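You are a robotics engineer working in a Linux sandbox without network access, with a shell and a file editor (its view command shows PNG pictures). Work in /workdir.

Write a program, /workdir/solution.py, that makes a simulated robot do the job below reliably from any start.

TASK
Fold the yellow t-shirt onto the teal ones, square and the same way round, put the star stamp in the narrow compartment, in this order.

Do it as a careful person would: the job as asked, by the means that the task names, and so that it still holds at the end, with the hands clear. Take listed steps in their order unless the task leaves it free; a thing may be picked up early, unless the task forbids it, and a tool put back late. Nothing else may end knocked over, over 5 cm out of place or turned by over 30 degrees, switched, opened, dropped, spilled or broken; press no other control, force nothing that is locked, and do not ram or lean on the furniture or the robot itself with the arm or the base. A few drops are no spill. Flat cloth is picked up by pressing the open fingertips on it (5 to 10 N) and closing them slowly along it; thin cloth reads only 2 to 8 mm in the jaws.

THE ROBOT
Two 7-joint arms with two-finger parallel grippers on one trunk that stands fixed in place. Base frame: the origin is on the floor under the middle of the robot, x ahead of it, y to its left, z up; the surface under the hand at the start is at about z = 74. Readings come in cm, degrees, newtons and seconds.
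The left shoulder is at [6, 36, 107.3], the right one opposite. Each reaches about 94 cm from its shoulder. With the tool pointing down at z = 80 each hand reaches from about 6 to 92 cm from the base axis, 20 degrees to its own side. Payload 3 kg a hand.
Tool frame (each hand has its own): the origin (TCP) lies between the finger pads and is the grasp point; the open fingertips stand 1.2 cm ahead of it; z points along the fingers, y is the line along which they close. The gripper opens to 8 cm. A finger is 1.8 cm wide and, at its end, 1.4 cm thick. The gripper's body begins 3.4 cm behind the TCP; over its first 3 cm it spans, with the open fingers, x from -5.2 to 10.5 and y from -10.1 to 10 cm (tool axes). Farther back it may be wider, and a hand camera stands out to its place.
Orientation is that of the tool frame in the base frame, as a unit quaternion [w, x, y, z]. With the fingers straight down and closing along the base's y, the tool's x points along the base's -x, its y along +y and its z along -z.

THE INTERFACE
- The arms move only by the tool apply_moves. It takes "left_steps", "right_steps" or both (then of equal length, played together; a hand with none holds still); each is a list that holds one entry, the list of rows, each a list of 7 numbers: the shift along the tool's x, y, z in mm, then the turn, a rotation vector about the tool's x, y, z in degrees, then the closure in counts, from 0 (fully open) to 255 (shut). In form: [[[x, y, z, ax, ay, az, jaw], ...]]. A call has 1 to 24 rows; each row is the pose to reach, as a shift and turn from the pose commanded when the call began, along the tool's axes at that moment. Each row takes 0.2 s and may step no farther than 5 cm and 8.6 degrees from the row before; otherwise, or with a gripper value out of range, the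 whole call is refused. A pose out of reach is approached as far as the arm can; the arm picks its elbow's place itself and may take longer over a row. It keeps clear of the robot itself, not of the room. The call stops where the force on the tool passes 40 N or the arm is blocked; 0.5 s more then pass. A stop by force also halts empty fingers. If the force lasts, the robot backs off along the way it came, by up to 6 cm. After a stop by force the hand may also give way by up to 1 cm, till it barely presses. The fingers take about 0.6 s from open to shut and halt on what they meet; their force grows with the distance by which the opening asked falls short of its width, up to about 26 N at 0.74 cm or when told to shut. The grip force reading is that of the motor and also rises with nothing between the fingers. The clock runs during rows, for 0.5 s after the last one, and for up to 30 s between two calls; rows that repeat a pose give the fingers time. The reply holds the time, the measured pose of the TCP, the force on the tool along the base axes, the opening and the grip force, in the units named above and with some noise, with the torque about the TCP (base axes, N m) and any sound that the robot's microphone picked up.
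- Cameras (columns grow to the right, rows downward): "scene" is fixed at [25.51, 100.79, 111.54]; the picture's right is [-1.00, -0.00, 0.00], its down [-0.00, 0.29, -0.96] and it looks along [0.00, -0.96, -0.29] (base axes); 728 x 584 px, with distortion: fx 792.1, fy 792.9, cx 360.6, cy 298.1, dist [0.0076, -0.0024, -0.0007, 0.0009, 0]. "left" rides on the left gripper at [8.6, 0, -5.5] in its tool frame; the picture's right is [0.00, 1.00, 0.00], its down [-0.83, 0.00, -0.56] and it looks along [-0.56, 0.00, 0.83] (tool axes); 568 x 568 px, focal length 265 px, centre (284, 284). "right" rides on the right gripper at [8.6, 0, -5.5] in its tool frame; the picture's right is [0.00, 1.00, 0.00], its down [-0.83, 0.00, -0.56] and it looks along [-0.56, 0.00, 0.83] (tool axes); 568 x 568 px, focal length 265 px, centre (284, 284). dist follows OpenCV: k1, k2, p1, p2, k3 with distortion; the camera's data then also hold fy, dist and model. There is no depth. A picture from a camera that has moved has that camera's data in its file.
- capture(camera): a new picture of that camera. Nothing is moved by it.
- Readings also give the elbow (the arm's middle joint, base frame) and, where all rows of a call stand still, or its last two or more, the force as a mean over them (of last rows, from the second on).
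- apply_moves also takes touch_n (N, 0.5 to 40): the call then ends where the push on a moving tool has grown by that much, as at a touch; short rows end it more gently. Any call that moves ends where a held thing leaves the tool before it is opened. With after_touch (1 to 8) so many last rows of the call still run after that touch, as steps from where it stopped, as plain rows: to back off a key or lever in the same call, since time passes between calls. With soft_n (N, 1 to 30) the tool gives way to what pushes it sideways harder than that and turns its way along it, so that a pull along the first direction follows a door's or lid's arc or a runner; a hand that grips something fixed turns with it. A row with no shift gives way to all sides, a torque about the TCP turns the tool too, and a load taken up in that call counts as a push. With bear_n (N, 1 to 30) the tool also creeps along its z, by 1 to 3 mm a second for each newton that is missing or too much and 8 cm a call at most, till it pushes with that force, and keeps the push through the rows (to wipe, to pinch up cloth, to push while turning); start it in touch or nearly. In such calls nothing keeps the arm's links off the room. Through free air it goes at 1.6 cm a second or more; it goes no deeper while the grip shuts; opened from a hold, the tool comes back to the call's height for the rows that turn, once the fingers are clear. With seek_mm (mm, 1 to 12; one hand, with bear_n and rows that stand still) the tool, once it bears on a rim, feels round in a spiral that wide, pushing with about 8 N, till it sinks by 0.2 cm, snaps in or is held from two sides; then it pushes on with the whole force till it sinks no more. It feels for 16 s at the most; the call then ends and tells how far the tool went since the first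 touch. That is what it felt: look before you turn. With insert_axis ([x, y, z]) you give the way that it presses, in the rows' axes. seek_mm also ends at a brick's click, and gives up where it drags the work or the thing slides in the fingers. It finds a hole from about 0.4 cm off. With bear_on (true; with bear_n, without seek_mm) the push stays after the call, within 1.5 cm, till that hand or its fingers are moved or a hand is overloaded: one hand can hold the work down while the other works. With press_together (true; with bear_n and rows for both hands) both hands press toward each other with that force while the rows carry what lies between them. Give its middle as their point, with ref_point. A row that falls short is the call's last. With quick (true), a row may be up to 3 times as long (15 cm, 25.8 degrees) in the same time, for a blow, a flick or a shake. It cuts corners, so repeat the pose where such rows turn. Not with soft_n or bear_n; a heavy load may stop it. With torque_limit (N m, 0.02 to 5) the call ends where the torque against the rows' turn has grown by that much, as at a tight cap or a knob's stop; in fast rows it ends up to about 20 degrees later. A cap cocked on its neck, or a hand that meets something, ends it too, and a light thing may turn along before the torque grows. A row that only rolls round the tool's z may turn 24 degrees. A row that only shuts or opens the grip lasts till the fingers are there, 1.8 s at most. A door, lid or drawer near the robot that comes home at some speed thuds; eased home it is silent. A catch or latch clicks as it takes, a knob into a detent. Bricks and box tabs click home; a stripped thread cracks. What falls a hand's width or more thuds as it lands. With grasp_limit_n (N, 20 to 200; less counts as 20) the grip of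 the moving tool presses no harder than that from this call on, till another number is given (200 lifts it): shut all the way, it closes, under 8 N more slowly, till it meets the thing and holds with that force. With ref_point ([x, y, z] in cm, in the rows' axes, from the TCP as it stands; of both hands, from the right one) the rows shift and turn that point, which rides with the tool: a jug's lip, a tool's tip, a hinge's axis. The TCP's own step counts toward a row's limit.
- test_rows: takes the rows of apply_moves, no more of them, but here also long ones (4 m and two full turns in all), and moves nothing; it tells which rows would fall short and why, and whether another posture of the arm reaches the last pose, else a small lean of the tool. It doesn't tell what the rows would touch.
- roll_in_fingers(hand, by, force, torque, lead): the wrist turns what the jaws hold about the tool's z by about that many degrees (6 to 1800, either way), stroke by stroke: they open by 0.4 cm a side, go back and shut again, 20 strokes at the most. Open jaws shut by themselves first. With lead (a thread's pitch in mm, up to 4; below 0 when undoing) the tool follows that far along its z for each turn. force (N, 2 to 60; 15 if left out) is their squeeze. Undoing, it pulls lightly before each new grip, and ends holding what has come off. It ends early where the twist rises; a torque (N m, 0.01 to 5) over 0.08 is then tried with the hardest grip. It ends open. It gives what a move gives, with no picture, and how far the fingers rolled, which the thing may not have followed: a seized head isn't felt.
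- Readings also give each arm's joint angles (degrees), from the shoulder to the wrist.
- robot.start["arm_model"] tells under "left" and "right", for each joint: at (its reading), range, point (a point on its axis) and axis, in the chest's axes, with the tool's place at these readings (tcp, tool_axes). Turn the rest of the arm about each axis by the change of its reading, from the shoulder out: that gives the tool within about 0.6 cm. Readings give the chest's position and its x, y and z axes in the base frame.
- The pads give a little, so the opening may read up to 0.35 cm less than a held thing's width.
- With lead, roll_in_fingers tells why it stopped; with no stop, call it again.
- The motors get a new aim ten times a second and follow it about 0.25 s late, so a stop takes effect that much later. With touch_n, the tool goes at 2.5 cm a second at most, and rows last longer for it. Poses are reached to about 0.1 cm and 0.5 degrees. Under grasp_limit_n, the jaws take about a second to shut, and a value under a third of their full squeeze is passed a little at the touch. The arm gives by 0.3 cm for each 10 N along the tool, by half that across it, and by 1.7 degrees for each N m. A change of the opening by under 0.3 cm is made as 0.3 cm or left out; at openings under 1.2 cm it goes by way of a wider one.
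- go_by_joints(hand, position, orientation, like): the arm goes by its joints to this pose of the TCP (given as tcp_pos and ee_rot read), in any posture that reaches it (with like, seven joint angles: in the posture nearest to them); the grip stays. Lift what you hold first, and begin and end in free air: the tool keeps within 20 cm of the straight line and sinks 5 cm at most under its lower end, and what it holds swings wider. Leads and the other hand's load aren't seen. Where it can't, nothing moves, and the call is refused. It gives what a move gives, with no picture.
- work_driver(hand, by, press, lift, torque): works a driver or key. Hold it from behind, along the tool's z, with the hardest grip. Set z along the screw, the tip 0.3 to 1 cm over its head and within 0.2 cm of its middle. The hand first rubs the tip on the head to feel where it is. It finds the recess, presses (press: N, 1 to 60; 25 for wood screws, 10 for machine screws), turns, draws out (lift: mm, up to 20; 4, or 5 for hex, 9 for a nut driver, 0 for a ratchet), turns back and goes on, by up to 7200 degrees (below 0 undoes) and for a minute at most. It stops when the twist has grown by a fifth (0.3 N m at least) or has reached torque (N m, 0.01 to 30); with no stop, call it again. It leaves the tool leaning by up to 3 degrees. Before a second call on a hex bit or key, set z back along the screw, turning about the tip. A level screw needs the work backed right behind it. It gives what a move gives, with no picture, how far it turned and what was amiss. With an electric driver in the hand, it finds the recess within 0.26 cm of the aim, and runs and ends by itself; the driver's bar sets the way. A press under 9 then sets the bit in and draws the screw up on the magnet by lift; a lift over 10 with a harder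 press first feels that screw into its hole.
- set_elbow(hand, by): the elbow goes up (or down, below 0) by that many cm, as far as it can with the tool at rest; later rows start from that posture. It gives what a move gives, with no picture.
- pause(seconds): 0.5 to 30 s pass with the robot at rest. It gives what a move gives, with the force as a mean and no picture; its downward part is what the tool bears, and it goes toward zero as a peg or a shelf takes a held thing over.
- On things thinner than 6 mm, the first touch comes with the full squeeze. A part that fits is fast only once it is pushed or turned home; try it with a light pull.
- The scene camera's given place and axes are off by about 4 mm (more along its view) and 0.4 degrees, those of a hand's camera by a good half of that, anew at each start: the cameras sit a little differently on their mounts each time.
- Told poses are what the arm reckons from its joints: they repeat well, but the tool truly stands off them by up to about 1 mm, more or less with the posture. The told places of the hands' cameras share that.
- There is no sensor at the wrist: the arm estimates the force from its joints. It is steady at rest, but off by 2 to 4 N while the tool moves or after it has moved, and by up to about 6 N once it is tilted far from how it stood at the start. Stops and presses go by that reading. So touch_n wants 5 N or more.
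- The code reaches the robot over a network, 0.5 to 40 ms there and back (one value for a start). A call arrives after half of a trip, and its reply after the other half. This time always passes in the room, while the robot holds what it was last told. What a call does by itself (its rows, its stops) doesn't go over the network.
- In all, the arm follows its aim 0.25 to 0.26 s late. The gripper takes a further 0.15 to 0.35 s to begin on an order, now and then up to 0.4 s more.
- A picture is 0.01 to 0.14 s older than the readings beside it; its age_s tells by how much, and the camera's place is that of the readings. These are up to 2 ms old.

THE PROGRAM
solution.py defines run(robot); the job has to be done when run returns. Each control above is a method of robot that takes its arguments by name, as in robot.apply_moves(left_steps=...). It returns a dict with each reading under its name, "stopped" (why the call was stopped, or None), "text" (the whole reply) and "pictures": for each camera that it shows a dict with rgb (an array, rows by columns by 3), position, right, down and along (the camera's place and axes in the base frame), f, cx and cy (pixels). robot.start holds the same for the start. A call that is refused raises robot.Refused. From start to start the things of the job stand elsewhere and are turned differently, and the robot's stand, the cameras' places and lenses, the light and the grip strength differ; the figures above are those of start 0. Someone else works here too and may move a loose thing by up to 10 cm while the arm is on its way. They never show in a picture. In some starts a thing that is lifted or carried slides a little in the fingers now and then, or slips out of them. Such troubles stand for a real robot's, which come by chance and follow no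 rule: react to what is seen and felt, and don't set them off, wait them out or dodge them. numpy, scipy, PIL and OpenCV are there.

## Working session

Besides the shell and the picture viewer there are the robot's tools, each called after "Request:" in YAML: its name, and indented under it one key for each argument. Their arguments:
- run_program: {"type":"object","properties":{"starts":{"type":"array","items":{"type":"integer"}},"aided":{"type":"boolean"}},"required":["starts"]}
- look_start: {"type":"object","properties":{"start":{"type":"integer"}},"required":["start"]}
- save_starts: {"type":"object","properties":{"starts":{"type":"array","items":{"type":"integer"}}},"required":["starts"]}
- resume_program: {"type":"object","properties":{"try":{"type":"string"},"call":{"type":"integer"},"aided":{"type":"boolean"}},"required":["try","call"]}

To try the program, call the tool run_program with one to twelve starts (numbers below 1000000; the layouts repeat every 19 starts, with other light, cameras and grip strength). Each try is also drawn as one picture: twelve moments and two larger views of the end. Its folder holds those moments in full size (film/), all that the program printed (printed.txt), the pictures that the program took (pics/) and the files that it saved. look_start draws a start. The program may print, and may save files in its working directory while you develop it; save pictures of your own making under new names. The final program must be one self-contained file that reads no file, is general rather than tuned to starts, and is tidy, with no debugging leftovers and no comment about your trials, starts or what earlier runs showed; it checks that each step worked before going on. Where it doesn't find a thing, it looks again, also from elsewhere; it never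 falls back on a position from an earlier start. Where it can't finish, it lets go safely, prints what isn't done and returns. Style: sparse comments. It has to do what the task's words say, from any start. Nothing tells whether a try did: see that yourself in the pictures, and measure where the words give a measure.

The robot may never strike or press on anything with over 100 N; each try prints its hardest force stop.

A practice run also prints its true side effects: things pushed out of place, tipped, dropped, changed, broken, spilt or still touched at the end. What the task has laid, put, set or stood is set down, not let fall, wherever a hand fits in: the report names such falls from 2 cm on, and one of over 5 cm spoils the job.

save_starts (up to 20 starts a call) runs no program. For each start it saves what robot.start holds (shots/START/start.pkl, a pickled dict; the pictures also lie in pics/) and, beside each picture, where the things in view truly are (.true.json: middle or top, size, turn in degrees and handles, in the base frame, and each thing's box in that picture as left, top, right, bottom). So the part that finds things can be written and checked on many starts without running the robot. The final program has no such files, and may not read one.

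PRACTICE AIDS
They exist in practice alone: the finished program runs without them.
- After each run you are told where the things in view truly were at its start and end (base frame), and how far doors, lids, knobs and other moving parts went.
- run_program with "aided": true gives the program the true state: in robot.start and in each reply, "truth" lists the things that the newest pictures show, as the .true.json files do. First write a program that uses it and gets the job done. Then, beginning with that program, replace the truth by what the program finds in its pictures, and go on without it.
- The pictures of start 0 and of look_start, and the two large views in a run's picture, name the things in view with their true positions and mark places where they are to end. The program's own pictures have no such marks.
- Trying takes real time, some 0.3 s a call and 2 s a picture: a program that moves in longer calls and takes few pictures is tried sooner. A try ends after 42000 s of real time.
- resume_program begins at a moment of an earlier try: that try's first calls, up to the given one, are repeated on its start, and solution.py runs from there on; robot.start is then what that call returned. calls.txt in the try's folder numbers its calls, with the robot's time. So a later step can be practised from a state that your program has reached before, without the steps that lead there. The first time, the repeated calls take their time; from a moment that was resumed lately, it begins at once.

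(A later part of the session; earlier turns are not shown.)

```bash
cd /workdir && cat src/base.py src/stamp.py
```

```text
"""Spread and fold the yellow t-shirt, lay it on the teal pile, then put the stamp in the narrow compartment."""
import math
from collections import namedtuple

import cv2
import numpy as np
from scipy import ndimage, optimize
from scipy.spatial.transform import Rotation as Rot

HANDS = ("left", "right")
OTHER = {"left": "right", "right": "left"}
SIDE = {"left": 1.0, "right": -1.0}
UP = np.array([0.0, 0.0, 1.0])
TOOL_LENGTH, WRIST_OFFSET, ARM_FOLDED, ARM_SPAN = 20.7, 8.8, 23.0, 70.5
TIP = 1.4
HAND_BOX = np.array([[x, y, z] for x in np.linspace(-5.2, 10.5, 6) for y in np.linspace(-10.1, 10.1, 8) for z in (-3.4, -9.0)])

# yaw: where the hand's camera looks, in degrees; tilt: how far and which way the fingers lean from straight down
Pose = namedtuple("Pose", "p yaw tilt gap", defaults=(None,) * 4)


class Trouble(Exception):
    """A step did not work and has to be tried anew."""


class Spoilt(Trouble):
    """The shirt does not lie as it should and has to be spread out anew."""


def unit(v):
    v = np.asarray(v, float)
    return v / (np.linalg.norm(v) + 1e-12)


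def heading(deg):
    return np.array([math.cos(math.radians(deg)), math.sin(math.radians(deg))])


def bearing(v):
    return math.degrees(math.atan2(v[1], v[0]))


def wrap(deg):
    return (deg + 180.0) % 360.0 - 180.0


def left_of(v):
    return np.array([-v[1], v[0]])


def at(xy, z):
    return np.array([xy[0], xy[1], z], float)


def for_hand(value, h):
    return value[h] if isinstance(value, dict) else value


def tool_axes(yaw, tilt):
    lean = Rot.from_rotvec([tilt[1], -tilt[0], 0.0], degrees=True)
    return (lean * Rot.from_euler("z", yaw, degrees=True)).as_matrix() @ np.diag([-1.0, 1.0, -1.0])


def pose_of(p, axes, near):
    """The pose with these tool axes, its yaw within half a turn of `near`."""
    tilt = unit(axes[:2, 2]) * math.degrees(math.acos(np.clip(-axes[2, 2], -1, 1)))
    flat = axes.T @ tool_axes(0.0, tilt)
    return Pose(p, near + wrap(bearing(flat[:, 0]) - near), tilt)


def angle_between(a, b):
    return math.degrees(math.acos(np.clip((np.trace(a.T @ b) - 1) / 2, -1, 1)))


class Arms:
    """Moves both hands through poses given in the base frame."""

    def __init__(self, robot):
        self.robot = robot
        self.state = dict(robot.start)
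        chest = np.array(robot.start["chest position"], float)
        self.shoulder = {h: chest + robot.start["arm_model"][h]["point"][0] for h in HANDS}
        self.aim_gap = {h: self.gap(h) for h in HANDS}
        self.turn = {h: 0.0 for h in HANDS}

    def note(self, reply):
        self.state.update(reply)
        return reply

    def pos(self, h):
        return np.array(self.state[h + "_tcp_pos"], float)

    def axes(self, h):
        w, x, y, z = self.state[h + "_ee_rot"]
        return Rot.from_quat([x, y, z, w]).as_matrix()

    def gap(self, h):
        return self.state[h + "_finger_gap"]

    def pose(self, h):
        return pose_of(self.pos(h), self.axes(h), self.turn[h])._replace(gap=self.aim_gap[h])

    def azimuth(self, h, p):
        return bearing(np.asarray(p)[:2] - self.shoulder[h][:2])

    def stretch(self, h, p, tilt):
        """How far the wrist is from the shoulder in this pose."""
        size = np.linalg.norm(tilt)
        z = at(unit(tilt) * math.sin(math.radians(size)), -math.cos(math.radians(size)))
        v = p - TOOL_LENGTH * z - self.shoulder[h]
        along = v @ z
        return math.hypot(along, np.linalg.norm(v - along * z) - WRIST_OFFSET)

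    def reaches(self, h, p, tilt):
        return ARM_FOLDED <= self.stretch(h, p, tilt) <= ARM_SPAN

    def lean_to_reach(self, h, p, tilt):
        way = heading(self.azimuth(h, p)) * (1 if self.stretch(h, p, tilt) > ARM_FOLDED else -1)
        for extra in np.arange(0.0, 62.0, 0.5):
            if self.reaches(h, p, tilt + extra * way):
                break
        return tilt + extra * way

    def wrist_allows(self, h, p, yaw):
        return -195 <= SIDE[h] * (yaw - self.azimuth(h, p)) <= 108

    def move(self, step=4.6, hold=0, ease=False, **kw):
        """Go through each hand's poses (fields left out stay as they are); other arguments go to apply_moves."""
        ways = {h: kw.pop(h) for h in HANDS if h in kw}
        ways = {h: w if isinstance(w, list) else [w] for h, w in ways.items()}
        legs = max(len(w) for w in ways.values())
        dense = {h: self._trace(h, w + [Pose()] * (legs - len(w))) for h, w in ways.items()}
        cost = np.max([[max(np.linalg.norm(b[0].p - a[0].p) / step, angle_between(a[1], b[1]) / 7.0, 1e-4)
                        for a, b in zip(d, d[1:])] for d in dense.values()], axis=0)
        run = np.r_[0.0, np.cumsum(cost)]
        if ease:
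            pace = np.clip(np.sqrt(np.minimum(run + 0.25, run[-1] - run + 0.08)[1:] / 2.5), 0.1, 1.0)
            run = np.r_[0.0, np.cumsum(cost / pace)]
        stops = [0, len(cost)] if ease else range(0, len(cost) + 1, len(cost) // legs)
        marks = []
        for a, b in zip(stops, stops[1:]):
            n = max(1, math.ceil(run[b] - run[a] - 0.02))
            marks += list(np.interp(np.linspace(run[a], run[b], n + 1)[1:], run, np.arange(len(run))))
        marks += marks[-1:] * hold
        rows = {h: [self._between(d, m) for m in marks] for h, d in dense.items()}
        size = math.ceil(len(marks) / math.ceil(len(marks) / 24))
        for i in range(0, len(marks), size):
            stopped = self._play({h: r[i:i + size] for h, r in rows.items()}, kw)
            if stopped:
                if "as much as was asked" not in stopped: log(self, "STOP " + stopped[:110], False)  #DBG
                return stopped
        return None

    def go(self, **kw):
        stopped = self.move(**kw)
        if stopped:
            raise Trouble(stopped)

    def _trace(self, h, way):
        a = self.pose(h)
        poses = [a]
        for goal in way:
            b = Pose(*(old if new is None else np.asarray(new, float) for old, new in zip(a, goal)))
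            for k in np.linspace(0, 1, 21)[1:]:
                p, yaw, tilt, gap = (u + (v - u) * k for u, v in zip(a, b))
                poses.append(Pose(p, yaw, self.lean_to_reach(h, p, tilt), gap))
            a = b
        return [(q, tool_axes(q.yaw, q.tilt)) for q in poses]

    @staticmethod
    def _between(dense, mark):
        i = min(int(mark), len(dense) - 2)
        return Pose(*(u + (v - u) * (mark - i) for u, v in zip(dense[i][0], dense[i + 1][0])))

    def _play(self, rows, options):
        steps = {}
        for h, poses in rows.items():
            p0, back = self.pos(h), self.axes(h).T
            steps[h + "_steps"] = [[[*(back @ (q.p - p0) * 10).tolist(),
                                     *Rot.from_matrix(back @ tool_axes(q.yaw, q.tilt)).as_rotvec(degrees=True).tolist(),
                                     round(255 * (1 - float(np.clip(q.gap, 0, 8)) / 8))] for q in poses]]
        reply = self.note(self.robot.apply_moves(**steps, **options))
        for h, poses in rows.items():
            self.turn[h] = float(poses[len(poses) // 2].yaw)
            self.turn[h] = self.pose(h).yaw
            self.aim_gap[h] = float(poses[-1].gap)
        short = [h for h, poses in rows.items() if np.linalg.norm(self.pos(h) - poses[-1].p) > 1.5
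                 or angle_between(self.axes(h), tool_axes(poses[-1].yaw, poses[-1].tilt)) > 10]
        if short and not reply["stopped"]: log(self, f"SHORT {short} {[rows[h][-1].p.round() for h in short]} " + " | ".join(l for l in reply["text"].splitlines() if "row" in l)[:600], False)  #DBG
        return reply["stopped"] or (f"the {short[0]} arm fell short" if short else None)

    def shake(self, hands=HANDS):
        """Swing what the hands hold to and fro."""
        swings = [(6, 0), (-6, 0), (-6, 0), (6, 0), (6, 0), (-6, 0), (-6, 0), (0, 5), (0, -5), (0, 5), (0, -5), (0, 0), (0, 0), (0, 0), (0, 0)]
        poses = {h: self.pose(h) for h in hands}
        self._play({h: [q._replace(p=q.p + [x, 0, z]) for x, z in swings] for h, q in poses.items()}, {"quick": True})
        log(self, "shaken")  #DBG

    def upright(self, hands=HANDS):
        """Bring an arm whose elbow has swung aside back into its plain posture."""
        for h in hands:
            joints, pose = self.state[h + "_joint angles"], self.pose(h)
            if abs(joints[2]) > 30:
                out = SIDE[h] * self.azimuth(h, pose.p)
                like = [-out, 0, 0, joints[3], 0, 60, SIDE[h] * pose.yaw - out]
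                try:
                    self.note(self.robot.go_by_joints(hand=h, position=pose.p.tolist(), orientation=self.state[h + "_ee_rot"], like=like))
                except self.robot.Refused:
                    self.note(self.robot.set_elbow(hand=h, by=25))
                log(self, f"upright {h} {joints} -> {self.state[h + '_joint angles']}", False)  #DBG

    def wait(self, seconds):
        self.note(self.robot.pause(seconds=seconds))

    def picture(self, camera):
        pic = self.note(self.robot.capture(camera=camera))["pictures"][camera]
        return {k: np.asarray(v) for k, v in pic.items()} | {"gap": self.state.get(camera + "_finger_gap", 8)}


class Stamper(Folder):
    """Puts the stamp in the narrow compartment with the left hand."""

    def __init__(self, robot):
        super().__init__(robot)
        self.stamp = None
        self.placed = False

    def find_compartment(self):
        guess = self.pile.place([self.pile.end(-1) - 1.4 - COMPARTMENT[0] / 2, 0]), self.pile.turn
        for height in (26, 34):
            pic = self.view("left", guess[0], height)
            shirts = Cloth(pic, self.pile.top + 2)
            guesses = [guess]
            if shirts.found and height > 30:
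                seen = Outline(shirts.edge, self.pile.axes[0])
                guesses.append((seen.place([seen.end(-1) - 1.4 - COMPARTMENT[0] / 2, 0]), seen.turn))
            for centre, turn in guesses:
                box = find_compartment(pic, centre, turn, self.table + RIM_HEIGHT)
                if box:
                    return box
        raise Trouble("the narrow compartment is not in view")

    def glance(self, target, yaw, height=14):
        """A picture of a spot on the table, slantwise from close by."""
        self.park("right")
        pose = Pose(at(target - 0.75 * height * heading(yaw), self.table + height), yaw, [0, 0], 8)
        self.go(left=[self.raised("left", 14), pose])
        return self.picture("left")

    def stamp_hints(self):
        """Places where the stamp may be."""
        if self.stamp is not None:
            yield self.stamp
        views = [lambda: self.picture("scene")] + [
            lambda spot=spot, yaw=yaw: self.glance(np.array(spot), yaw, 20)
            for spot, yaw in (([42, 42], -90), ([45, 45], -170), ([68, 45], -90), ([45, 15], -90), ([65, 10], -90), ([45, -15], -90))]
        for view in views:
            for _, place in stars_on_wood(view(), self.table + STAR_HEIGHT)[:3]:
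                if self.near - 3 < place[0] < 85 and -30 < place[1] < 65:
                    yield place[:2]

    def find_stamp(self, compartment):
        """The middle of the stamp's pad, and its axes."""
        for hint in self.stamp_hints():
            inside = compartment.outside(hint) < 0
            floor = self.table + FLOOR_HEIGHT * inside
            pics = []
            for yaw in compartment.turn - np.array([60, 120, 90, 10]) if inside else (-85, -165, -40, 10):
                pics.append(self.glance(hint, yaw))
                if len(pics) > 1 and not stars_near(pics, hint, floor + STAR_HEIGHT, 7):
                    break
                if len(pics) > (1 if self.stamp is None else 2):
                    fit = fit_stamp(pics, hint, floor) or len(pics) > 2 and fit_tipped_stamp(pics, hint, floor)
                    if fit:
                        self.stamp = fit[0][:2]
                        return fit
        raise Trouble("the stamp is not in view")

    def stamp_poses(self, foot, turn, compartment):
        """The grip on the knob and the pose that sets the block square in the compartment, leaning alike."""
        swing = wrap(4 * (compartment.turn - turn)) / 4
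        options = []
        for aside in (0, -3, -6):
            spot = at(compartment.place([0, aside]), self.table + FLOOR_HEIGHT + KNOB_HEIGHT)
            for lean in range(-24, 25, 2):
                grip = Pose(foot + KNOB_HEIGHT * UP, compartment.turn - swing, lean * heading(compartment.turn - swing), 8)
                goal = Pose(spot, compartment.turn, lean * heading(compartment.turn), 0)
                if all(self.reaches("left", q.p + rise * UP, q.tilt) for q in (grip, goal) for rise in (0, 3)):
                    options.append((abs(lean) + abs(aside) / 10, grip, goal))
        if not options:
            raise Trouble("the stamp is out of reach")
        return min(options, key=lambda o: o[0])[1:]

    @staticmethod
    def way_round(start, compartment):
        """Places that lead the stamp past the pile to the compartment's end."""
        along, aside = compartment.local(start)
        clear = math.copysign(COMPARTMENT[1] / 2 + 4, aside)
        return [] if along < 1.5 else list(compartment.place([[along, max(aside, clear, key=abs)], [0, clear]]))

    def free_for(self, pose):
        """Whether the left hand can take this pose and rise from it, clear of the table and the pile."""
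        body = pose.p + HAND_BOX @ tool_axes(pose.yaw, pose.tilt).T
        under = np.where(self.pile.outside(body[:, :2]) < 0.5, self.pile.top + 3.5, self.table + 0.7 + RIM_HEIGHT * (self.tray.outside(body[:, :2]) < 1))
        return (self.wrist_allows("left", pose.p, pose.yaw) and all(body[:, 2] > under)
                and all(self.reaches("left", pose.p + rise * UP, pose.tilt) for rise in (0, 5)))

    def righting_poses(self, foot, axes):
        """A grip on the tipped stamp and the pose that stands it on a free spot, or else lays it there ready for that."""
        spot = np.array([max(self.near + 14, 46), self.tray_side - 16])
        lies = [(yaw, lean) for yaw in range(-180, 60, 30) for lean in (0, -15, 15)] + [(-90, 90), (90, -90)]
        holds = [(point, pitch) for point in (KNOB_HEIGHT, STAR_HEIGHT) for pitch in range(-120, 121, 5) if abs(pitch) >= 60 or point > STAR_HEIGHT]
        options = []
        for point, pitch in holds:
            held = turned(0, -pitch) @ np.diag([-1.0, 1.0, -1.0])
            tcp = point * UP - 0.5 * held[:, 2]
            for own in (axes @ turned(90 * k) for k in range(4)):
                grip = pose_of(foot + own @ tcp, own @ held, -45)
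                if np.linalg.norm(grip.tilt) < 46 and self.free_for(grip):
                    for yaw, lean in lies:
                        place = at(spot, self.table + BLOCK_HALF * abs(heading(lean)[1])) + turned(yaw, lean) @ tcp
                        cost = np.linalg.norm(grip.tilt) + abs(pitch - lean) + 2 * abs(lean) + abs(yaw - grip.yaw) / 10
                        options.append((cost, grip, Pose(place, yaw, (pitch - lean) * heading(yaw))))
        for _, grip, goal in sorted(options, key=lambda o: o[0]):
            if np.linalg.norm(goal.tilt) < 41 and self.free_for(goal):
                return grip, goal
        raise Trouble("the tipped stamp is out of reach")

    def take_stamp(self, grip):
        self.go(left=grip, touch_n=8)
        self.go(left=[Pose(gap=5), Pose(gap=3.5), Pose(gap=0)], hold=3)
        log(self, "gripped")  #DBG
        if not self.holds_stamp():
            self.release()
            raise Trouble("the stamp was missed")

    def holds_stamp(self):
        return self.aim_gap["left"] == 0 and KNOB_WIDTH - 1.0 < self.gap("left") < 2 * BLOCK_HALF + 0.5

    def carry_stamp(self, way):
        stopped = self.move(left=way, step=2.0, hold=1)
        self.stamp = self.pos("left")[:2]
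        log(self, "carried"); snap(self, "left")  #DBG
        if not self.holds_stamp():
            self.release()
            raise Trouble("the stamp slipped from the fingers")
        if stopped:
            self.set_down(Pose(self.pos("left") - 5 * UP))
            self.release()
            raise Trouble(stopped)

    def set_down(self, pose):
        """Lower the stamp till it bears; gives how much higher than expected that is."""
        self.move(left=Pose(pose.p - 0.8 * UP), step=0.2, touch_n=5)
        log(self, f"set down {self.pos('left')[2] - pose.p[2]:.2f} f={self.state['left_force']}")  #DBG
        return self.pos("left")[2] - pose.p[2]

    def release(self):
        self.go(left=[Pose(gap=3.2), Pose(gap=4.5), Pose(gap=6)], hold=2)
        self.go(left=Pose(self.pos("left") + 9 * UP))

    def right_stamp(self, foot, axes, compartment):
        """Take the tipped stamp to the free side of the tray, turning it up on the way."""
        grip, goal = self.righting_poses(foot, axes)
        log(self, f"righting {grip.p.round(1)} {grip.yaw:.0f} {grip.tilt.round()} -> {goal.p.round(1)} {goal.yaw} {goal.tilt.round()}", False)  #DBG
        back = -4 * tool_axes(grip.yaw, grip.tilt)[:, 2]
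        self.go(left=[self.raised("left", 14), grip._replace(p=grip.p + back + 7 * UP, gap=6), Pose(grip.p + back)])
        self.take_stamp(grip)
        aside, clear = compartment.local(foot[:2])[1], COMPARTMENT[1] / 2 + 4
        past = self.way_round(foot[:2], compartment) + list(compartment.place([[-2, min(aside, clear)], [-2, -clear]])) if aside > -clear else []
        z = max(self.table + 8.4, grip.p[2] + 2)
        self.carry_stamp([Pose(at(grip.p, z))] + [Pose(at(xy, z), tilt=[0, 0]) for xy in past] + [goal._replace(p=at(goal.p, z)), Pose(goal.p + 1.5 * UP)])
        self.set_down(goal)
        self.release()

    def stands_in(self, compartment):
        """Whether the stamp's star shows inside the compartment, from its left end."""
        pic = self.glance(self.stamp, compartment.turn - 90)
        places = [compartment.local(place[:2]) for _, place in stars_on_wood(pic, self.table + FLOOR_HEIGHT + STAR_HEIGHT)]
        log(self, f"stars in compartment {np.round(places, 1).tolist()}")  #DBG
        return any(abs(along) < COMPARTMENT[0] / 2 - 1.5 and abs(aside) < COMPARTMENT[1] / 2 - 1 for along, aside in places)

    def place_stamp(self):
        """One try at the stamp; True once it is seen standing in the compartment."""
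        compartment = self.find_compartment()
        placed, self.placed = self.placed, False
        if placed and self.stands_in(compartment):
            return True
        foot, axes = self.find_stamp(compartment)
        log_stamp(self, foot, axes, compartment)  #DBG
        if axes[2, 2] < 0.98:
            self.right_stamp(foot, axes, compartment)
            return False
        grip, goal = self.stamp_poses(foot, bearing(axes[:, 0]), compartment)
        self.go(left=[self.raised("left", 14), grip._replace(p=grip.p + 8 * UP)])
        self.go(left=Pose(grip.p + 3.5 * UP))
        if not stars_near([self.picture("left")], foot[:2] - BLOCK_HALF * heading(grip.yaw), foot[2] + STAR_HEIGHT, 0.9):
            raise Trouble("the stamp has been moved")
        self.take_stamp(grip)
        rise = (RIM_HEIGHT + 1.3) * UP
        over = goal._replace(p=goal.p + rise - FLOOR_HEIGHT * UP)
        way = [grip._replace(p=grip.p + rise, gap=0)] + [over._replace(p=at(xy, over.p[2])) for xy in self.way_round(foot[:2], compartment)] + [over]
        self.carry_stamp(way)
        self.placed = self.set_down(goal) < RIM_HEIGHT - FLOOR_HEIGHT - 0.4
        if not self.placed:
            self.carry_stamp([q._replace(p=q.p + UP) for q in way[::-1]])
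            self.set_down(grip)
        self.release()
        return False
```

```bash
cd /workdir && cat src/stamp_see.py src/act.py src/job.py src/dbg.py src/tail.py
```

```text
STAR_HEIGHT, BLOCK_HALF, KNOB_HEIGHT, KNOB_WIDTH = 1.4, 1.9, 5.1, 2.5
COMPARTMENT, RIM_HEIGHT, FLOOR_HEIGHT = np.array([7.0, 22.4]), 1.6, 0.5


def turned(yaw, pitch=0.0):
    return Rot.from_euler("ZY", [yaw, pitch], degrees=True).as_matrix()


def stars_on_wood(pic, z):
    """Where the picture shows small blue stars on bare wood, with their places on the level z; the plainest first."""
    rg, gb = chroma(pic["rgb"], 0.6)
    cool, yellow = -(rg + gb), yellowness(pic["rgb"])
    wood = max(np.median(np.r_[cool[(cool < -0.15) & (yellow < 0.2)], -0.3]), -0.42)
    count, labels, stats, _ = cv2.connectedComponentsWithStats(((cool > wood + 0.33) & (gb < 0.04)).astype(np.uint8))
    found = []
    for i in range(1, count):
        left, top, width, height, area = stats[i]
        if not 8 <= area <= 4000:
            continue
        window = np.s_[max(top - 8, 0):top + height + 8, max(left - 8, 0):left + width + 8]
        blob = (labels[window] == i).astype(np.uint8)
        near = cv2.dilate(blob, disc(2)) > 0
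        ring = (cv2.dilate(blob, disc(4)) > 0) & ~near
        around, inside = np.median(cool[window][ring]), np.percentile(cool[window][blob > 0], 75)
        weight = np.clip(cool[window] - (2 * around + inside) / 3, 0, (inside - around) / 2) * near
        if np.percentile(cool[window][ring], 80) > wood + 0.3 or inside - around < 0.36 or np.median(yellow[window][ring]) > 0.25:
            continue
        uv = np.array(ndimage.center_of_mass(weight)[::-1]) + [window[1].start, window[0].start]
        place = on_plane(pic, uv, z)
        size = max(width, height) * ((place - pic["position"]) @ pic["along"]) / pic["f"]
        if 0.3 < size < 3.2:
            found.append(((inside - around) * math.sqrt(area), uv, place))
    return [(uv, place) for _, uv, place in sorted(found, key=lambda star: -star[0])]


def stars_near(pics, guess, z, within):
    return [(pic, uv) for pic in pics for uv, place in stars_on_wood(pic, z) if np.linalg.norm(place[:2] - guess) < within]


def fit_stamp(pics, guess, floor):
    """The middle of the pad and the axes of the standing stamp whose stars are seen near `guess`, or None."""
    seen = stars_near(pics, guess, floor + STAR_HEIGHT, 5)

    def misfit(v):
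        normals = np.array([heading(v[2] + 90 * k) for k in range(4)])
        gaps = [2 * (v[3] - STAR_HEIGHT)]
        for pic, uv in seen:
            facing = normals @ unit(pic["position"][:2] - v[:2])
            alone = sum(other is pic for other, _ in seen) == 1
            faces = v[:2] + BLOCK_HALF * normals[facing > (facing.max() - 0.3 if alone else 0)]
            gaps += list(min(faces - on_plane(pic, uv, floor + v[3])[:2], key=np.linalg.norm))
        return np.array(gaps)

    places = np.array([on_plane(pic, uv, floor + STAR_HEIGHT)[:2] for pic, uv in seen]).reshape(-1, 2)
    if len({id(pic) for pic, _ in seen}) < 2 or np.ptp(places, axis=0).max() < BLOCK_HALF * 0.8:
        return None
    start = places.mean(0) + 1.3 * unit(sum(unit(places.mean(0) - pic["position"][:2]) for pic in pics))
    fit = min((optimize.least_squares(misfit, [*start, turn, STAR_HEIGHT], x_scale=[1, 1, 20, 1]) for turn in (0, 22, 45, 67)), key=lambda f: f.cost)
    open("log.txt", "a").write(f"   stamp fit {fit.x.round(2)} n={len(seen)} worst={np.abs(fit.fun).max():.2f}\n")  #DBG
    return (at(fit.x, floor), turned(fit.x[2])) if np.abs(fit.fun).max() < 0.6 else None


def fit_tipped_stamp(pics, guess, floor):
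    """The middle of the pad and the axes of a stamp that lies anyhow, or None. One point of each star aims at the knob."""
    seen = stars_near(pics, guess, floor + 2.5, 7)
    if len(seen) < 4:
        return None
    cool = {id(pic): -sum(chroma(pic["rgb"], 0.6)) for pic in pics}
    spokes = 0.62 * np.array([heading(36 * k) for k in range(10)])

    def misfit(v):
        axes = Rot.from_rotvec(v[3:]).as_matrix().T
        normals, gaps = np.r_[axes[:2], -axes[:2]], []
        for pic, uv in seen:
            sight, faces = unit(ray(pic, uv)), v[:3] + BLOCK_HALF * normals - pic["position"]
            k = np.argmin(np.linalg.norm(np.cross(faces, sight), axis=1) + 9 * (normals @ sight > 0))
            star = pic["position"] + sight * (faces[k] @ sight)
            ring = sample(cool[id(pic)], project(pic, star + spokes @ [axes[2], np.cross(axes[2], normals[k])]))
            gaps.append([*np.cross(faces[k], sight), 0.4 * (1 - (ring[::2].mean() - ring[1::2].mean()) / (np.ptp(ring) + 0.1))])
        return np.ravel(gaps)

    start = meeting_point(*zip(*seen)) - UP
    fit = min((optimize.least_squares(misfit, [*start, *turn], loss="soft_l1", f_scale=0.3, diff_step=1e-3, max_nfev=15)
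               for turn in Rot.create_group("I").as_rotvec() + 0.1), key=lambda f: f.cost)
    gaps, axes = fit.fun.reshape(-1, 4), Rot.from_rotvec(fit.x[3:]).as_matrix()
    open("log.txt", "a").write(f"   tipped fit {fit.x[:3].round(2)} axis {axes[:, 2].round(2)} n={len(seen)} gaps {np.linalg.norm(gaps[:, :3], axis=1).round(2)} shape {gaps[:, 3].round(2)}\n")  #DBG
    good = np.median(np.linalg.norm(gaps[:, :3], axis=1)) < 0.4 and np.median(gaps[:, 3]) < 0.3
    return (fit.x[:3] - STAR_HEIGHT * axes[:, 2], axes) if good else None


def find_compartment(pic, centre, turn, z):
    """The box of thin wooden walls that lies within a few centimetres of the guess, or None."""
    rg, gb = chroma(pic["rgb"], 1.2)
    free = unhidden(pic)
    bare = (free > yellow_mask(pic["rgb"], free)) & (rg > 0)
    wood = (bare & (rg + gb > 0.55 * np.median(np.r_[(rg + gb)[bare], 0.0]))).astype(float)
    light = np.log(pic["rgb"].mean(-1) + 6)
    spans = [np.arange(-size / 2 - 4.5, size / 2 + 4.55, 0.1) for size in COMPARTMENT]
    own = np.stack(np.meshgrid(*spans, indexing="ij"), -1)
    fits = []
    for angle in turn + np.arange(-10.0, 10.1):
        axes = np.array([heading(angle), heading(angle + 90)])
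        uv = project(pic, np.dstack([centre + own @ axes, np.full(own.shape[:2], z)]))
        usable = ndimage.minimum_filter(sample(wood, uv), 9) > 0.5
        offset, strength, plain = np.zeros(2), np.zeros(2), np.zeros(2)
        for k in (0, 1):
            part = usable & (np.abs(own[..., 1 - k]) < COMPARTMENT[1 - k] / 2 - 1.5)
            bend = ndimage.gaussian_filter(sample(light, uv), 1.2, order=(2 - 2 * k, 2 * k))
            lines = ndimage.gaussian_filter1d(np.abs((bend * part).mean(1 - k)), 2.5) + 1e-4
            apart = round(10 * COMPARTMENT[k])
            pairs = np.sqrt(lines[:-apart] * lines[apart:])[10:-10]
            offset[k], strength[k], plain[k] = spans[k][10 + np.argmax(pairs)] + COMPARTMENT[k] / 2, pairs.max(), np.median(pairs)
        fits.append((strength[0], min(strength / plain), centre + offset @ axes, angle))
    _, contrast, middle, angle = max(fits, key=lambda fit: fit[0])
    open("log.txt", "a").write(f"   compartment {middle.round(2)} {angle:.1f} contrast {contrast:.1f}\n")  #DBG
    return Box(middle, angle, COMPARTMENT) if contrast > 3 else None


class Bench(Arms):
    """The hands at the table: looking, pinching, hanging and laying cloth."""

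    def __init__(self, robot):
        super().__init__(robot)
        self.table = 74.0
        self.near = self.wall = self.pile = None
        self.doubted = np.zeros(2)

    def parked(self, h):
        return Pose([60, 46 * SIDE[h], self.table + 22], 0, [0, 0], 8)

    def view_pose(self, target, height, back=0.0):
        """The camera this high over the table, with the target in the middle of the free part of its picture."""
        eye = np.array([np.clip(target[0] - back, 34, 70 - 0.35 * height), max(target[1], (self.wall or -60) + 16)])
        tilt = np.array([math.degrees(math.atan2(target[0] - eye[0], height)) - 18, 0.0])
        return Pose(at(eye, self.table + height) - tool_axes(0, tilt) @ [8.6, 0, -5.5], 0, tilt, 8)

    def raised(self, h, height):
        p = self.pos(h)
        return Pose(at(p, max(p[2], self.table + height)))

    def park(self, h):
        if np.linalg.norm(self.pos(h) - self.parked(h).p) > 2:
            self.go(**{h: [self.raised(h, 14), self.parked(h)]})

    def view(self, h, target, height, back=0.0):
        """A picture from above, with the other hand out of the way."""
        self.park(OTHER[h])
        self.go(**{h: [self.raised(h, 14), self.view_pose(target, height, back)]})
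        self.upright()
        return self.picture(h)

    def look(self, target, height=54, level=0.4):
        """Find the shirt, first at the target and then all over the table."""
        places = [([55, -35], 58), ([55, 20], 58), ([85, -25], 50), ([85, 25], 50)]
        for _ in range(7):
            pic = self.view("right" if target[1] < 4 else "left", target, height)
            if self.pile.has_moved(pic):
                self.renew_pile()
            cloth = Cloth(pic, self.table + level)
            if cloth.found and cloth.whole:
                return cloth
            if cloth.found:
                target, height = cloth.centre, min(height + 8, 60)
            elif places:
                target, height = places.pop(0)
        if not cloth.found:
            raise Trouble("the yellow shirt is not in view")
        return cloth

    def find_table(self):
        for target, height, back in (([44, -42], 44, 6), ([38, -45], 36, 0), ([55, -45], 56, 15)):
            near, wall = table_limits(self.view("right", target, height, back), self.table)
            self.near, self.wall = self.near or near, self.wall or wall
            if self.near and self.wall:
                return True
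        raise Trouble("the table's edges are not in view")

    def pile_near(self, target):
        """The pile, from two pictures taken side by side, so that the camera's own tilt does not tell on its height."""
        for _ in range(3):
            first = self.view("left", target, 34)
            teal = teal_mask(first["rgb"], unhidden(first))
            if not teal.any():
                return None
            middle = on_plane(first, np.argwhere(teal).mean(0)[::-1], self.table + 4)[:2]
            if np.linalg.norm(middle - target) < 3:
                break
            target = middle
        pile = find_pile([self.view("left", np.add(target, [0, 11]), 34), first])
        if pile: log(self, f"pile {pile.centre.round(2)} {pile.turn:.1f} {pile.size.round(2)} ends {pile.end(-1):.2f} {pile.end(1):.2f} top {pile.top:.2f}", False)  #DBG
        return pile if pile and 0 < pile.top - self.table < 20 else None

    def find_pile(self):
        for target in ([55, 22], [60, 45], [60, 0], [75, 22]):
            self.pile = self.pile_near(target)
            if self.pile:
                return True
        raise Trouble("the teal shirts are not in view")

    def renew_pile(self):
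        """Look for the pile again; while it is partly covered, its last place holds."""
        pile = self.pile_near(self.pile.centre)
        if pile and np.abs(pile.size - self.pile.size).max() < 1.5:
            self.pile = pile

    @property
    def tray(self):
        return Box(self.pile.place([-3, 0]), self.pile.turn, self.pile.size + [12.2, 5.4])

    @property
    def tray_side(self):
        """y of the tray's corner that is farthest to the right."""
        return min(self.tray.place(self.tray.size / 2 * [[-1, -1], [1, -1]])[:, 1])

    def level_at(self, xy):
        """How high above the table the shirt may lie at this place."""
        return self.pile.top + 0.6 - self.table if self.tray.outside(xy) < 0.5 else 0.0

    @property
    def lane(self):
        """y of the middle of the free stretch between the tray and the wall."""
        return float(np.clip(self.tray_side - 28.5, self.wall + 38, -12))

    def clear_of_room(self, pose, floor):
        axes = tool_axes(pose.yaw, pose.tilt)
        body = pose.p + HAND_BOX @ axes.T
        wrist = pose.p - TOOL_LENGTH * axes[:, 2]
        return min(body[:, 1].min(), wrist[1] - 8) > self.wall + 1.5 and body[:, 2].min() > floor + 1.0

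    def pinch_poses(self, h, p, across, most, dip):
        """Every pose in which this hand can close along `across` at p, the finger on that side dipping lower."""
        poses = []
        for yaw in bearing(across) + np.arange(-450, 451, 180):
            if self.wrist_allows(h, p, yaw):
                out = heading(self.azimuth(h, p)) * (1 if self.stretch(h, p, np.zeros(2)) > ARM_FOLDED else -1)
                ahead, aside = (way * np.sign(way @ out) for way in (heading(yaw), heading(yaw + 90)))
                leans = sorted(((a, b) for a in range(32) for b in range(0, most + 1, 3)), key=lambda lean: lean[0] + 5 * lean[1])
                tries = (Pose(p, yaw, a * ahead + b * aside - dip * across) for a, b in leans)
                poses.append(next((q for q in tries if self.reaches(h, p, q.tilt) and self.clear_of_room(q, p[2] - TIP)), None))
        return [q for q in poses if q]

    def beside_rim(self, xy):
        """The nearest place where the open fingers keep off the tray's rim."""
        tray = self.tray
        if self.pile.outside(xy) < 1.5:
            return xy
        own = tray.local(xy)
        k = np.argmax(np.abs(own) - tray.size / 2)
        own[k] += np.sign(own[k]) * max(0.0, 4.0 - tray.outside(xy))
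        return tray.place(own)

    def pinch_pose(self, h, xy, across, prefer=0.0, slack=0, aside=6, dip=0):
        spot = self.beside_rim(np.array([max(xy[0], self.near + 1.5), xy[1]]))
        if np.linalg.norm(spot - xy) > 4 or spot[0] < self.near + 1 or xy[0] < self.near - 1:
            return None
        xy = spot
        for turn in sorted(range(-slack, slack + 1, 15), key=abs):
            poses = self.pinch_poses(h, at(xy, self.table + self.level_at(xy) + TIP), heading(bearing(across) + turn), aside, dip)
            if poses:
                return min(poses, key=lambda q: abs(q.yaw - prefer) + 3 * np.linalg.norm(q.tilt))
        return None

    def pinch(self, poses, cloth=None, width=3.5, above=1.0, still=None):
        """Press the open fingertips on the cloth and shut them; the finger on the side `still` keeps its place."""
        if len(poses) > 1 and np.linalg.norm(poses["left"].p - poses["right"].p) < 11.5:
            raise Spoilt("the hands would meet")
        for h in set(HANDS) - set(poses):
            self.park(h)
        self.go(**{h: [self.raised(h, 10), q._replace(p=q.p + 10 * UP, gap=width)] for h, q in poses.items()})
        if cloth is not None and np.linalg.norm(cloth.centre - self.doubted) > 0.8 and cloth.has_moved(self.picture(next(iter(poses)))):
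            self.doubted = cloth.centre
            raise Trouble("the shirt has been moved")
        self.go(**{h: Pose(q.p + 5.5 * UP) for h, q in poses.items()})
        self.move(**{h: Pose(q.p + above * UP) for h, q in poses.items()}, step=0.5, touch_n=12)
        for h, q in poses.items():
            self.move(**{h: Pose(at(q.p, self.table + TIP - 1))}, step=0.2, touch_n=6)
            log(self, f"touch {h} z={self.pos(h)[2]:.2f} f={self.state[h + '_force'][2]}", False)  #DBG
            if self.pos(h)[2] > q.p[2] + 2.5:
                raise Trouble("something is in the way of the fingers")
        ways = {}
        for h in poses:
            line = self.axes(h)[:2, 1]
            shift = np.zeros(2) if still is None else line * np.sign(line @ for_hand(still, h)) * width / 2
            ways[h] = [Pose(self.pos(h) + at(k * shift, 0), gap=(1 - k) * width) for k in (0, 0, 0, 0.2, 0.4, 0.6, 0.8, 1)]
        on_wood = all(self.pos(h)[2] < self.table + TIP - 0.08 for h in poses)
        if self.move(**ways, hold=2, bear_n=5 if on_wood else 8):
            self.move(**{h: Pose(at(way[-1].p, self.pos(h)[2] + 0.1), gap=0) for h, way in ways.items()}, hold=4)
        log(self, "pinched")  #DBG
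        if not all(self.holds(h) for h in poses):
            self.let_go(poses, still)
            raise Trouble("the pinch caught no cloth")

    def let_go(self, hands, still):
        """Undo a pinch."""
        self.go(**{h: Pose(self.pos(h) + 0.5 * UP) for h in hands})
        self.wipe_off(hands, {h: np.zeros(2) if still is None else -unit(for_hand(still, h)) for h in hands})

    def holds(self, h):
        return self.aim_gap[h] == 0 and 0.05 < self.gap(h) < 1.8

    def check_holds(self, hands, trouble="the shirt slipped from the fingers"):
        if not all(self.holds(h) for h in hands):
            raise Trouble(trouble)

    def wipe_off(self, hands, way, width=3.0):
        """Open the fingers and draw them off over the edge that they held, which lays it flat."""
        path = ((0, 0, 0.8), (0.4, 0, 1.6), (1.2, 0, width), (2.2, 0, width), (3.2, 0.4, width), (3.8, 2, width), (3.8, 9, width))
        apart = {h: [0, 4 * (h == "left"), 0] for h in hands}
        self.go(**{h: [Pose(self.pos(h) + at(for_hand(way, h) * s, z) + np.multiply(apart[h], z > 2), gap=gap) for s, z, gap in path]
                   for h in hands})

    def put_down(self):
        """Lay what hangs from the hands on the table and let go of it."""
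        holder = next((h for h in HANDS[::-1] if self.holds(h) and self.pos(h)[2] > self.table + 14), None)
        for h in HANDS:
            if h != holder:
                self.move(**{h: Pose(gap=max(self.aim_gap[h], 4))}, hold=2)
                self.move(**{h: [self.raised(h, 14), self.parked(h)] if holder else self.raised(h, 14)})
        if holder:
            x, y = max(self.near + 12, 44), max(self.lane, -18) if holder == "left" else self.lane
            self.move(**{holder: [self.raised(holder, 45), Pose([x + 18, y, self.table + 56], -60 * SIDE[holder], [0, 0]),
                                  Pose([x + 16, y, self.table + 30]), Pose([x, y, self.table + 6])]})
            self.move(**{holder: Pose(gap=5)}, hold=2)
            self.move(**{holder: self.raised(holder, 16)})
        self.upright()

    def level_pose(self, target, distance, yaw, tilt, rise=0.0):
        """The left hand pointing at the target from the side."""
        return Pose(at(target[:2] - distance * heading(yaw), target[2] + rise), yaw, tilt * heading(yaw), 8)

    def take_lowest(self):
        """Let the shirt hang from the right hand and take its lowest tip with the left; gives the length between them."""
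        top = np.array([max(self.near + 15, 50), max(self.lane, -22), self.table + 85])
        views = [self.level_pose(top - 46 * UP, distance, way, 58) for distance, way in ((21, -124), (23, -90), (21, -56))]
        self.go(right=[self.raised("right", 30), Pose(top - 8 * UP, 165, [0, 0])],
                left=[self.raised("left", 30), views[0]._replace(p=views[0].p + [-6, 10, 0], tilt=views[0].tilt / 2)], ease=True)
        for depth, yaw in ((1.3, 165), (2.0, 110), (2.8, 55)):
            self.go(right=Pose(top, yaw), left=views[0], hold=4)
            self.check_holds(["right"])
            pics = [self.picture("left")]
            for view in views[1:]:
                self.go(left=view)
                pics.append(self.picture("left"))
            tip = lowest_point(pics, self.pos("right"))
            if tip is None or tip[2] < self.table + 24:
                raise Trouble("the hanging shirt has no tip to take")
            log(self, f"tip {tip.round(1)}")  #DBG
            below, grip = (self.level_pose(tip, -0.3, -95, 112, rise) for rise in (-6, depth))
            self.go(left=[self.level_pose(tip, 16, -95, 100, -5), below._replace(gap=6.5)])
            self.go(left=[grip._replace(gap=6.5), Pose(), Pose(gap=0)], step=2.5, hold=3)
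            log(self, "took")  #DBG
            if self.holds("left"):
                return np.linalg.norm(self.pos("left") - self.pos("right"))
            self.go(left=[Pose(gap=8), below, self.level_pose(tip, 16, -95, 100, -5), views[0]])
        raise Trouble("the hanging tip was missed")

    def side_by_side(self, span, x, height, yaws):
        return {h: Pose([x, self.lane + SIDE[h] * span / 2, self.table + height], yaws[h], [0, 0]) for h in HANDS}

    def lay(self, span, drop, yaws):
        """Lay the shirt that hangs from both hands on the table, drawing it toward the robot."""
        end = max(self.near + 5.5, 38)
        reach = self.shoulder["left"][0] + math.sqrt(90.5 ** 2 - (self.lane + span / 2 - self.shoulder["left"][1]) ** 2)
        far = min(end + drop + 6, reach)
        self.go(**self.side_by_side(span, far, drop + 4, yaws), ease=True, hold=2)
        log(self, "hangs")  #DBG
        self.check_holds(HANDS)
        path = [self.side_by_side(span, x, z, yaws) for x, z in ((far - 1, drop - 1), (far - 8, drop - 8), (end + 7, 7.5), (end + 2.5, 3.5), (end, 2.0))]
        self.go(**{h: [q[h] for q in path] for h in HANDS}, step=3.5)
        log(self, "laid")  #DBG
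        self.wipe_off(HANDS, heading(180))


class Job(Stamper):
    """Runs the steps in order; each looks first at what the one before has left."""

    def work(self, steps, tries):
        """Go through the steps, each till it says that it is done; gives the last trouble if they run out of tries."""
        i, mishaps, trouble = 0, 0, "too many tries"
        for _ in range(tries):
            try:
                log(self, "== " + steps[i].__name__, False)  #DBG
                i, mishaps = i + bool(steps[i]()), 0
            except (Trouble, self.robot.Refused) as error:
                log(self, f"TROUBLE {type(error).__name__} {str(error)[:200]}")  #DBG
                trouble, mishaps = str(error), mishaps + 1
                if isinstance(error, Spoilt) or mishaps > 2:
                    i, mishaps, self.spoilt = 0, 0, True
                self.put_down()
            if i == len(steps):
                return None
            if time.time() - T0 > LIMIT: break  #DBG
        return trouble

    def run(self):
        trouble = self.work([self.find_pile, self.find_table], 5)
        log(self, f"limits {self.near} {self.wall} tray {self.tray_side:.1f} lane {self.lane:.1f}", False)  #DBG
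        trouble = trouble or self.work([self.spread, self.smooth, self.fold_left, self.fold_right, self.fold_half, self.turn_round, self.stack], 80)
        if trouble:
            print("Not done: the shirt is not on the pile and the stamp is not put away:", trouble)
        else:
            trouble = self.work([self.place_stamp], 10)
            if trouble:
                print("Not done: the stamp is not in the narrow compartment:", trouble)
        for h in HANDS:
            self.move(**{h: [self.raised(h, 14), self.parked(h)]})
        log(self, "end")  #DBG


def run(robot):
    Job(robot).run()


import time, json, pickle
T0=time.time()
LOG=[]
def tee(g):
    for t in g.state.get('truth',[]):
        if 'yellow' in t['name']: return t
def log(g,tag,full=True):
    t=tee(g)
    s=f"[{tag}] t={g.state['time_s']} c={getattr(g,'ncall',0)} r={time.time()-T0:.0f}"
    if full:
        s+=f" L={g.pos('left').round(1).tolist()} {g.gap('left')} R={g.pos('right').round(1).tolist()} {g.gap('right')}"+f" j={np.round(g.state['left_joint angles']).astype(int)[[0,1,2,6]].tolist()}{np.round(g.state['right_joint angles']).astype(int)[[0,1,2,6]].tolist()}"
        if t: s+=f"\n     own={t['own_corners']} neck={t['neck']} open={t['lies_open']} top={t['top_z']}"
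    open('log.txt','a').write(s.replace(', ',',')+'\n')
_note=Arms.note
def note2(self,reply):
    self.ncall=getattr(self,'ncall',0)+1
    return _note(self,reply)
Arms.note=note2
NSHOW=[0]
def show(g,tag,cloth,pts=(),lie=None,box=None):
    lines=[lie.place(outline_of(PATTERN.polygon))] if lie else []
    if box: lines.append(box.place(box.size/2*np.array([[1,1],[1,-1],[-1,-1],[-1,1]])))
    im=cloth.rgb[:,:,::-1].copy(); im[cloth.known==0]//=2
    if cloth.found: cv2.polylines(im,[to_map(cloth.edge).round().astype(np.int32)],True,(255,0,0),1)
    for l in lines: cv2.polylines(im,[to_map(l).round().astype(np.int32)],True,(0,160,0),1)
    for p in pts: cv2.circle(im,tuple(to_map(p[:2]).round().astype(int).tolist()),4,(0,0,255),1)
    t=tee(g)
    if t:
        for k,p in enumerate(t['own_corners']+[t['neck']]): cv2.putText(im,'01BAn'[k],tuple(to_map(p[:2]).round().astype(int).tolist()),0,0.4,(255,0,255),1)
    NSHOW[0]+=1
    c=to_map(cloth.centre if cloth.found else [55,-30]).astype(int)
    im=cv2.getRectSubPix(im,(360,360),(float(c[0]),float(c[1])))
    cv2.imwrite(f'v{NSHOW[0]:02d}_{tag}.png',im)
    pickle.dump((cloth.pic,t),open(f'v{NSHOW[0]:02d}_{tag}.pkl','wb'))
STARTS=[[47.78, 8.33], [66.24, 21.4], [40.93, 3.42], [62.84, 13.18], [56.32, 20.18], [62.12, 16.07], [47.88, 7.9], [56.12, 10.8], [59.52, 10.36], [54.21, 27.6], [58.55, 21.29], [40.78, 5.26], [49.71, 17.29], [53.48, 10.39], [56.11, 20.16], [52.8, 9.03], [61.87, 18.37], [64.1, 13.28], [58.08, 23.79]]

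def which(robot):
    return int(np.argmin(np.linalg.norm(np.array(STARTS)-robot.start['left_tcp_pos'][:2],axis=1)))

def snap(g,*cams):
    for c in cams: g.robot.capture(camera=c); g.ncall+=1
def resume(robot,k):
    S=pickle.load(open(f'/workdir/shots/{k}/start.pkl','rb'))
    robot.start.update({key:v for key,v in S.items() if key not in robot.start})
    g=Job(robot)
    g.aim_gap={h:(0 if g.gap(h)<1.5 else g.gap(h)) for h in HANDS}
    return g

def log_wrong(a): open('log.txt','a').write(f'   (hover mismatch {a:.1f})\n')
def pile_of(g,k,run='011'):
    import glob
    fs=sorted(glob.glob(f'/workdir/runs/{run}_start{k}/pics/*left.png'))[1:3]
    pics=[{**{a:np.array(v) if isinstance(v,list) else v for a,v in json.load(open(f[:-4]+'.json')).items()},'rgb':cv2.imread(f)[:,:,::-1].copy()} for f in fs]
    g.pile=find_pile(pics)
def thing(g,name):
    for t in g.state.get('truth',[]):
        if name in t['name']: return t
def log_stamp(g,foot,axes,comp):
    s=thing(g,'stamp'); c=thing(g,'narrow')
    if s: log(g,f"stamp err {(foot+3.15*axes[:,2]-s['centre']).round(2)} tilt {math.degrees(math.acos(min(1,axes[2,2]))):.0f}/{s['tilt']}",False)
    if c: log(g,f"comp err {(comp.centre-c['top'][:2]).round(2)} {wrap(comp.turn-90-c['yaw']):.1f} local {comp.local(foot[:2]).round(2)}",False)


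_run=run
def run(robot):
    import traceback
    try: _run(robot)
    except Exception as e:
        open('log.txt','a').write(traceback.format_exc()); print('CRASH',repr(e)[:100])
```

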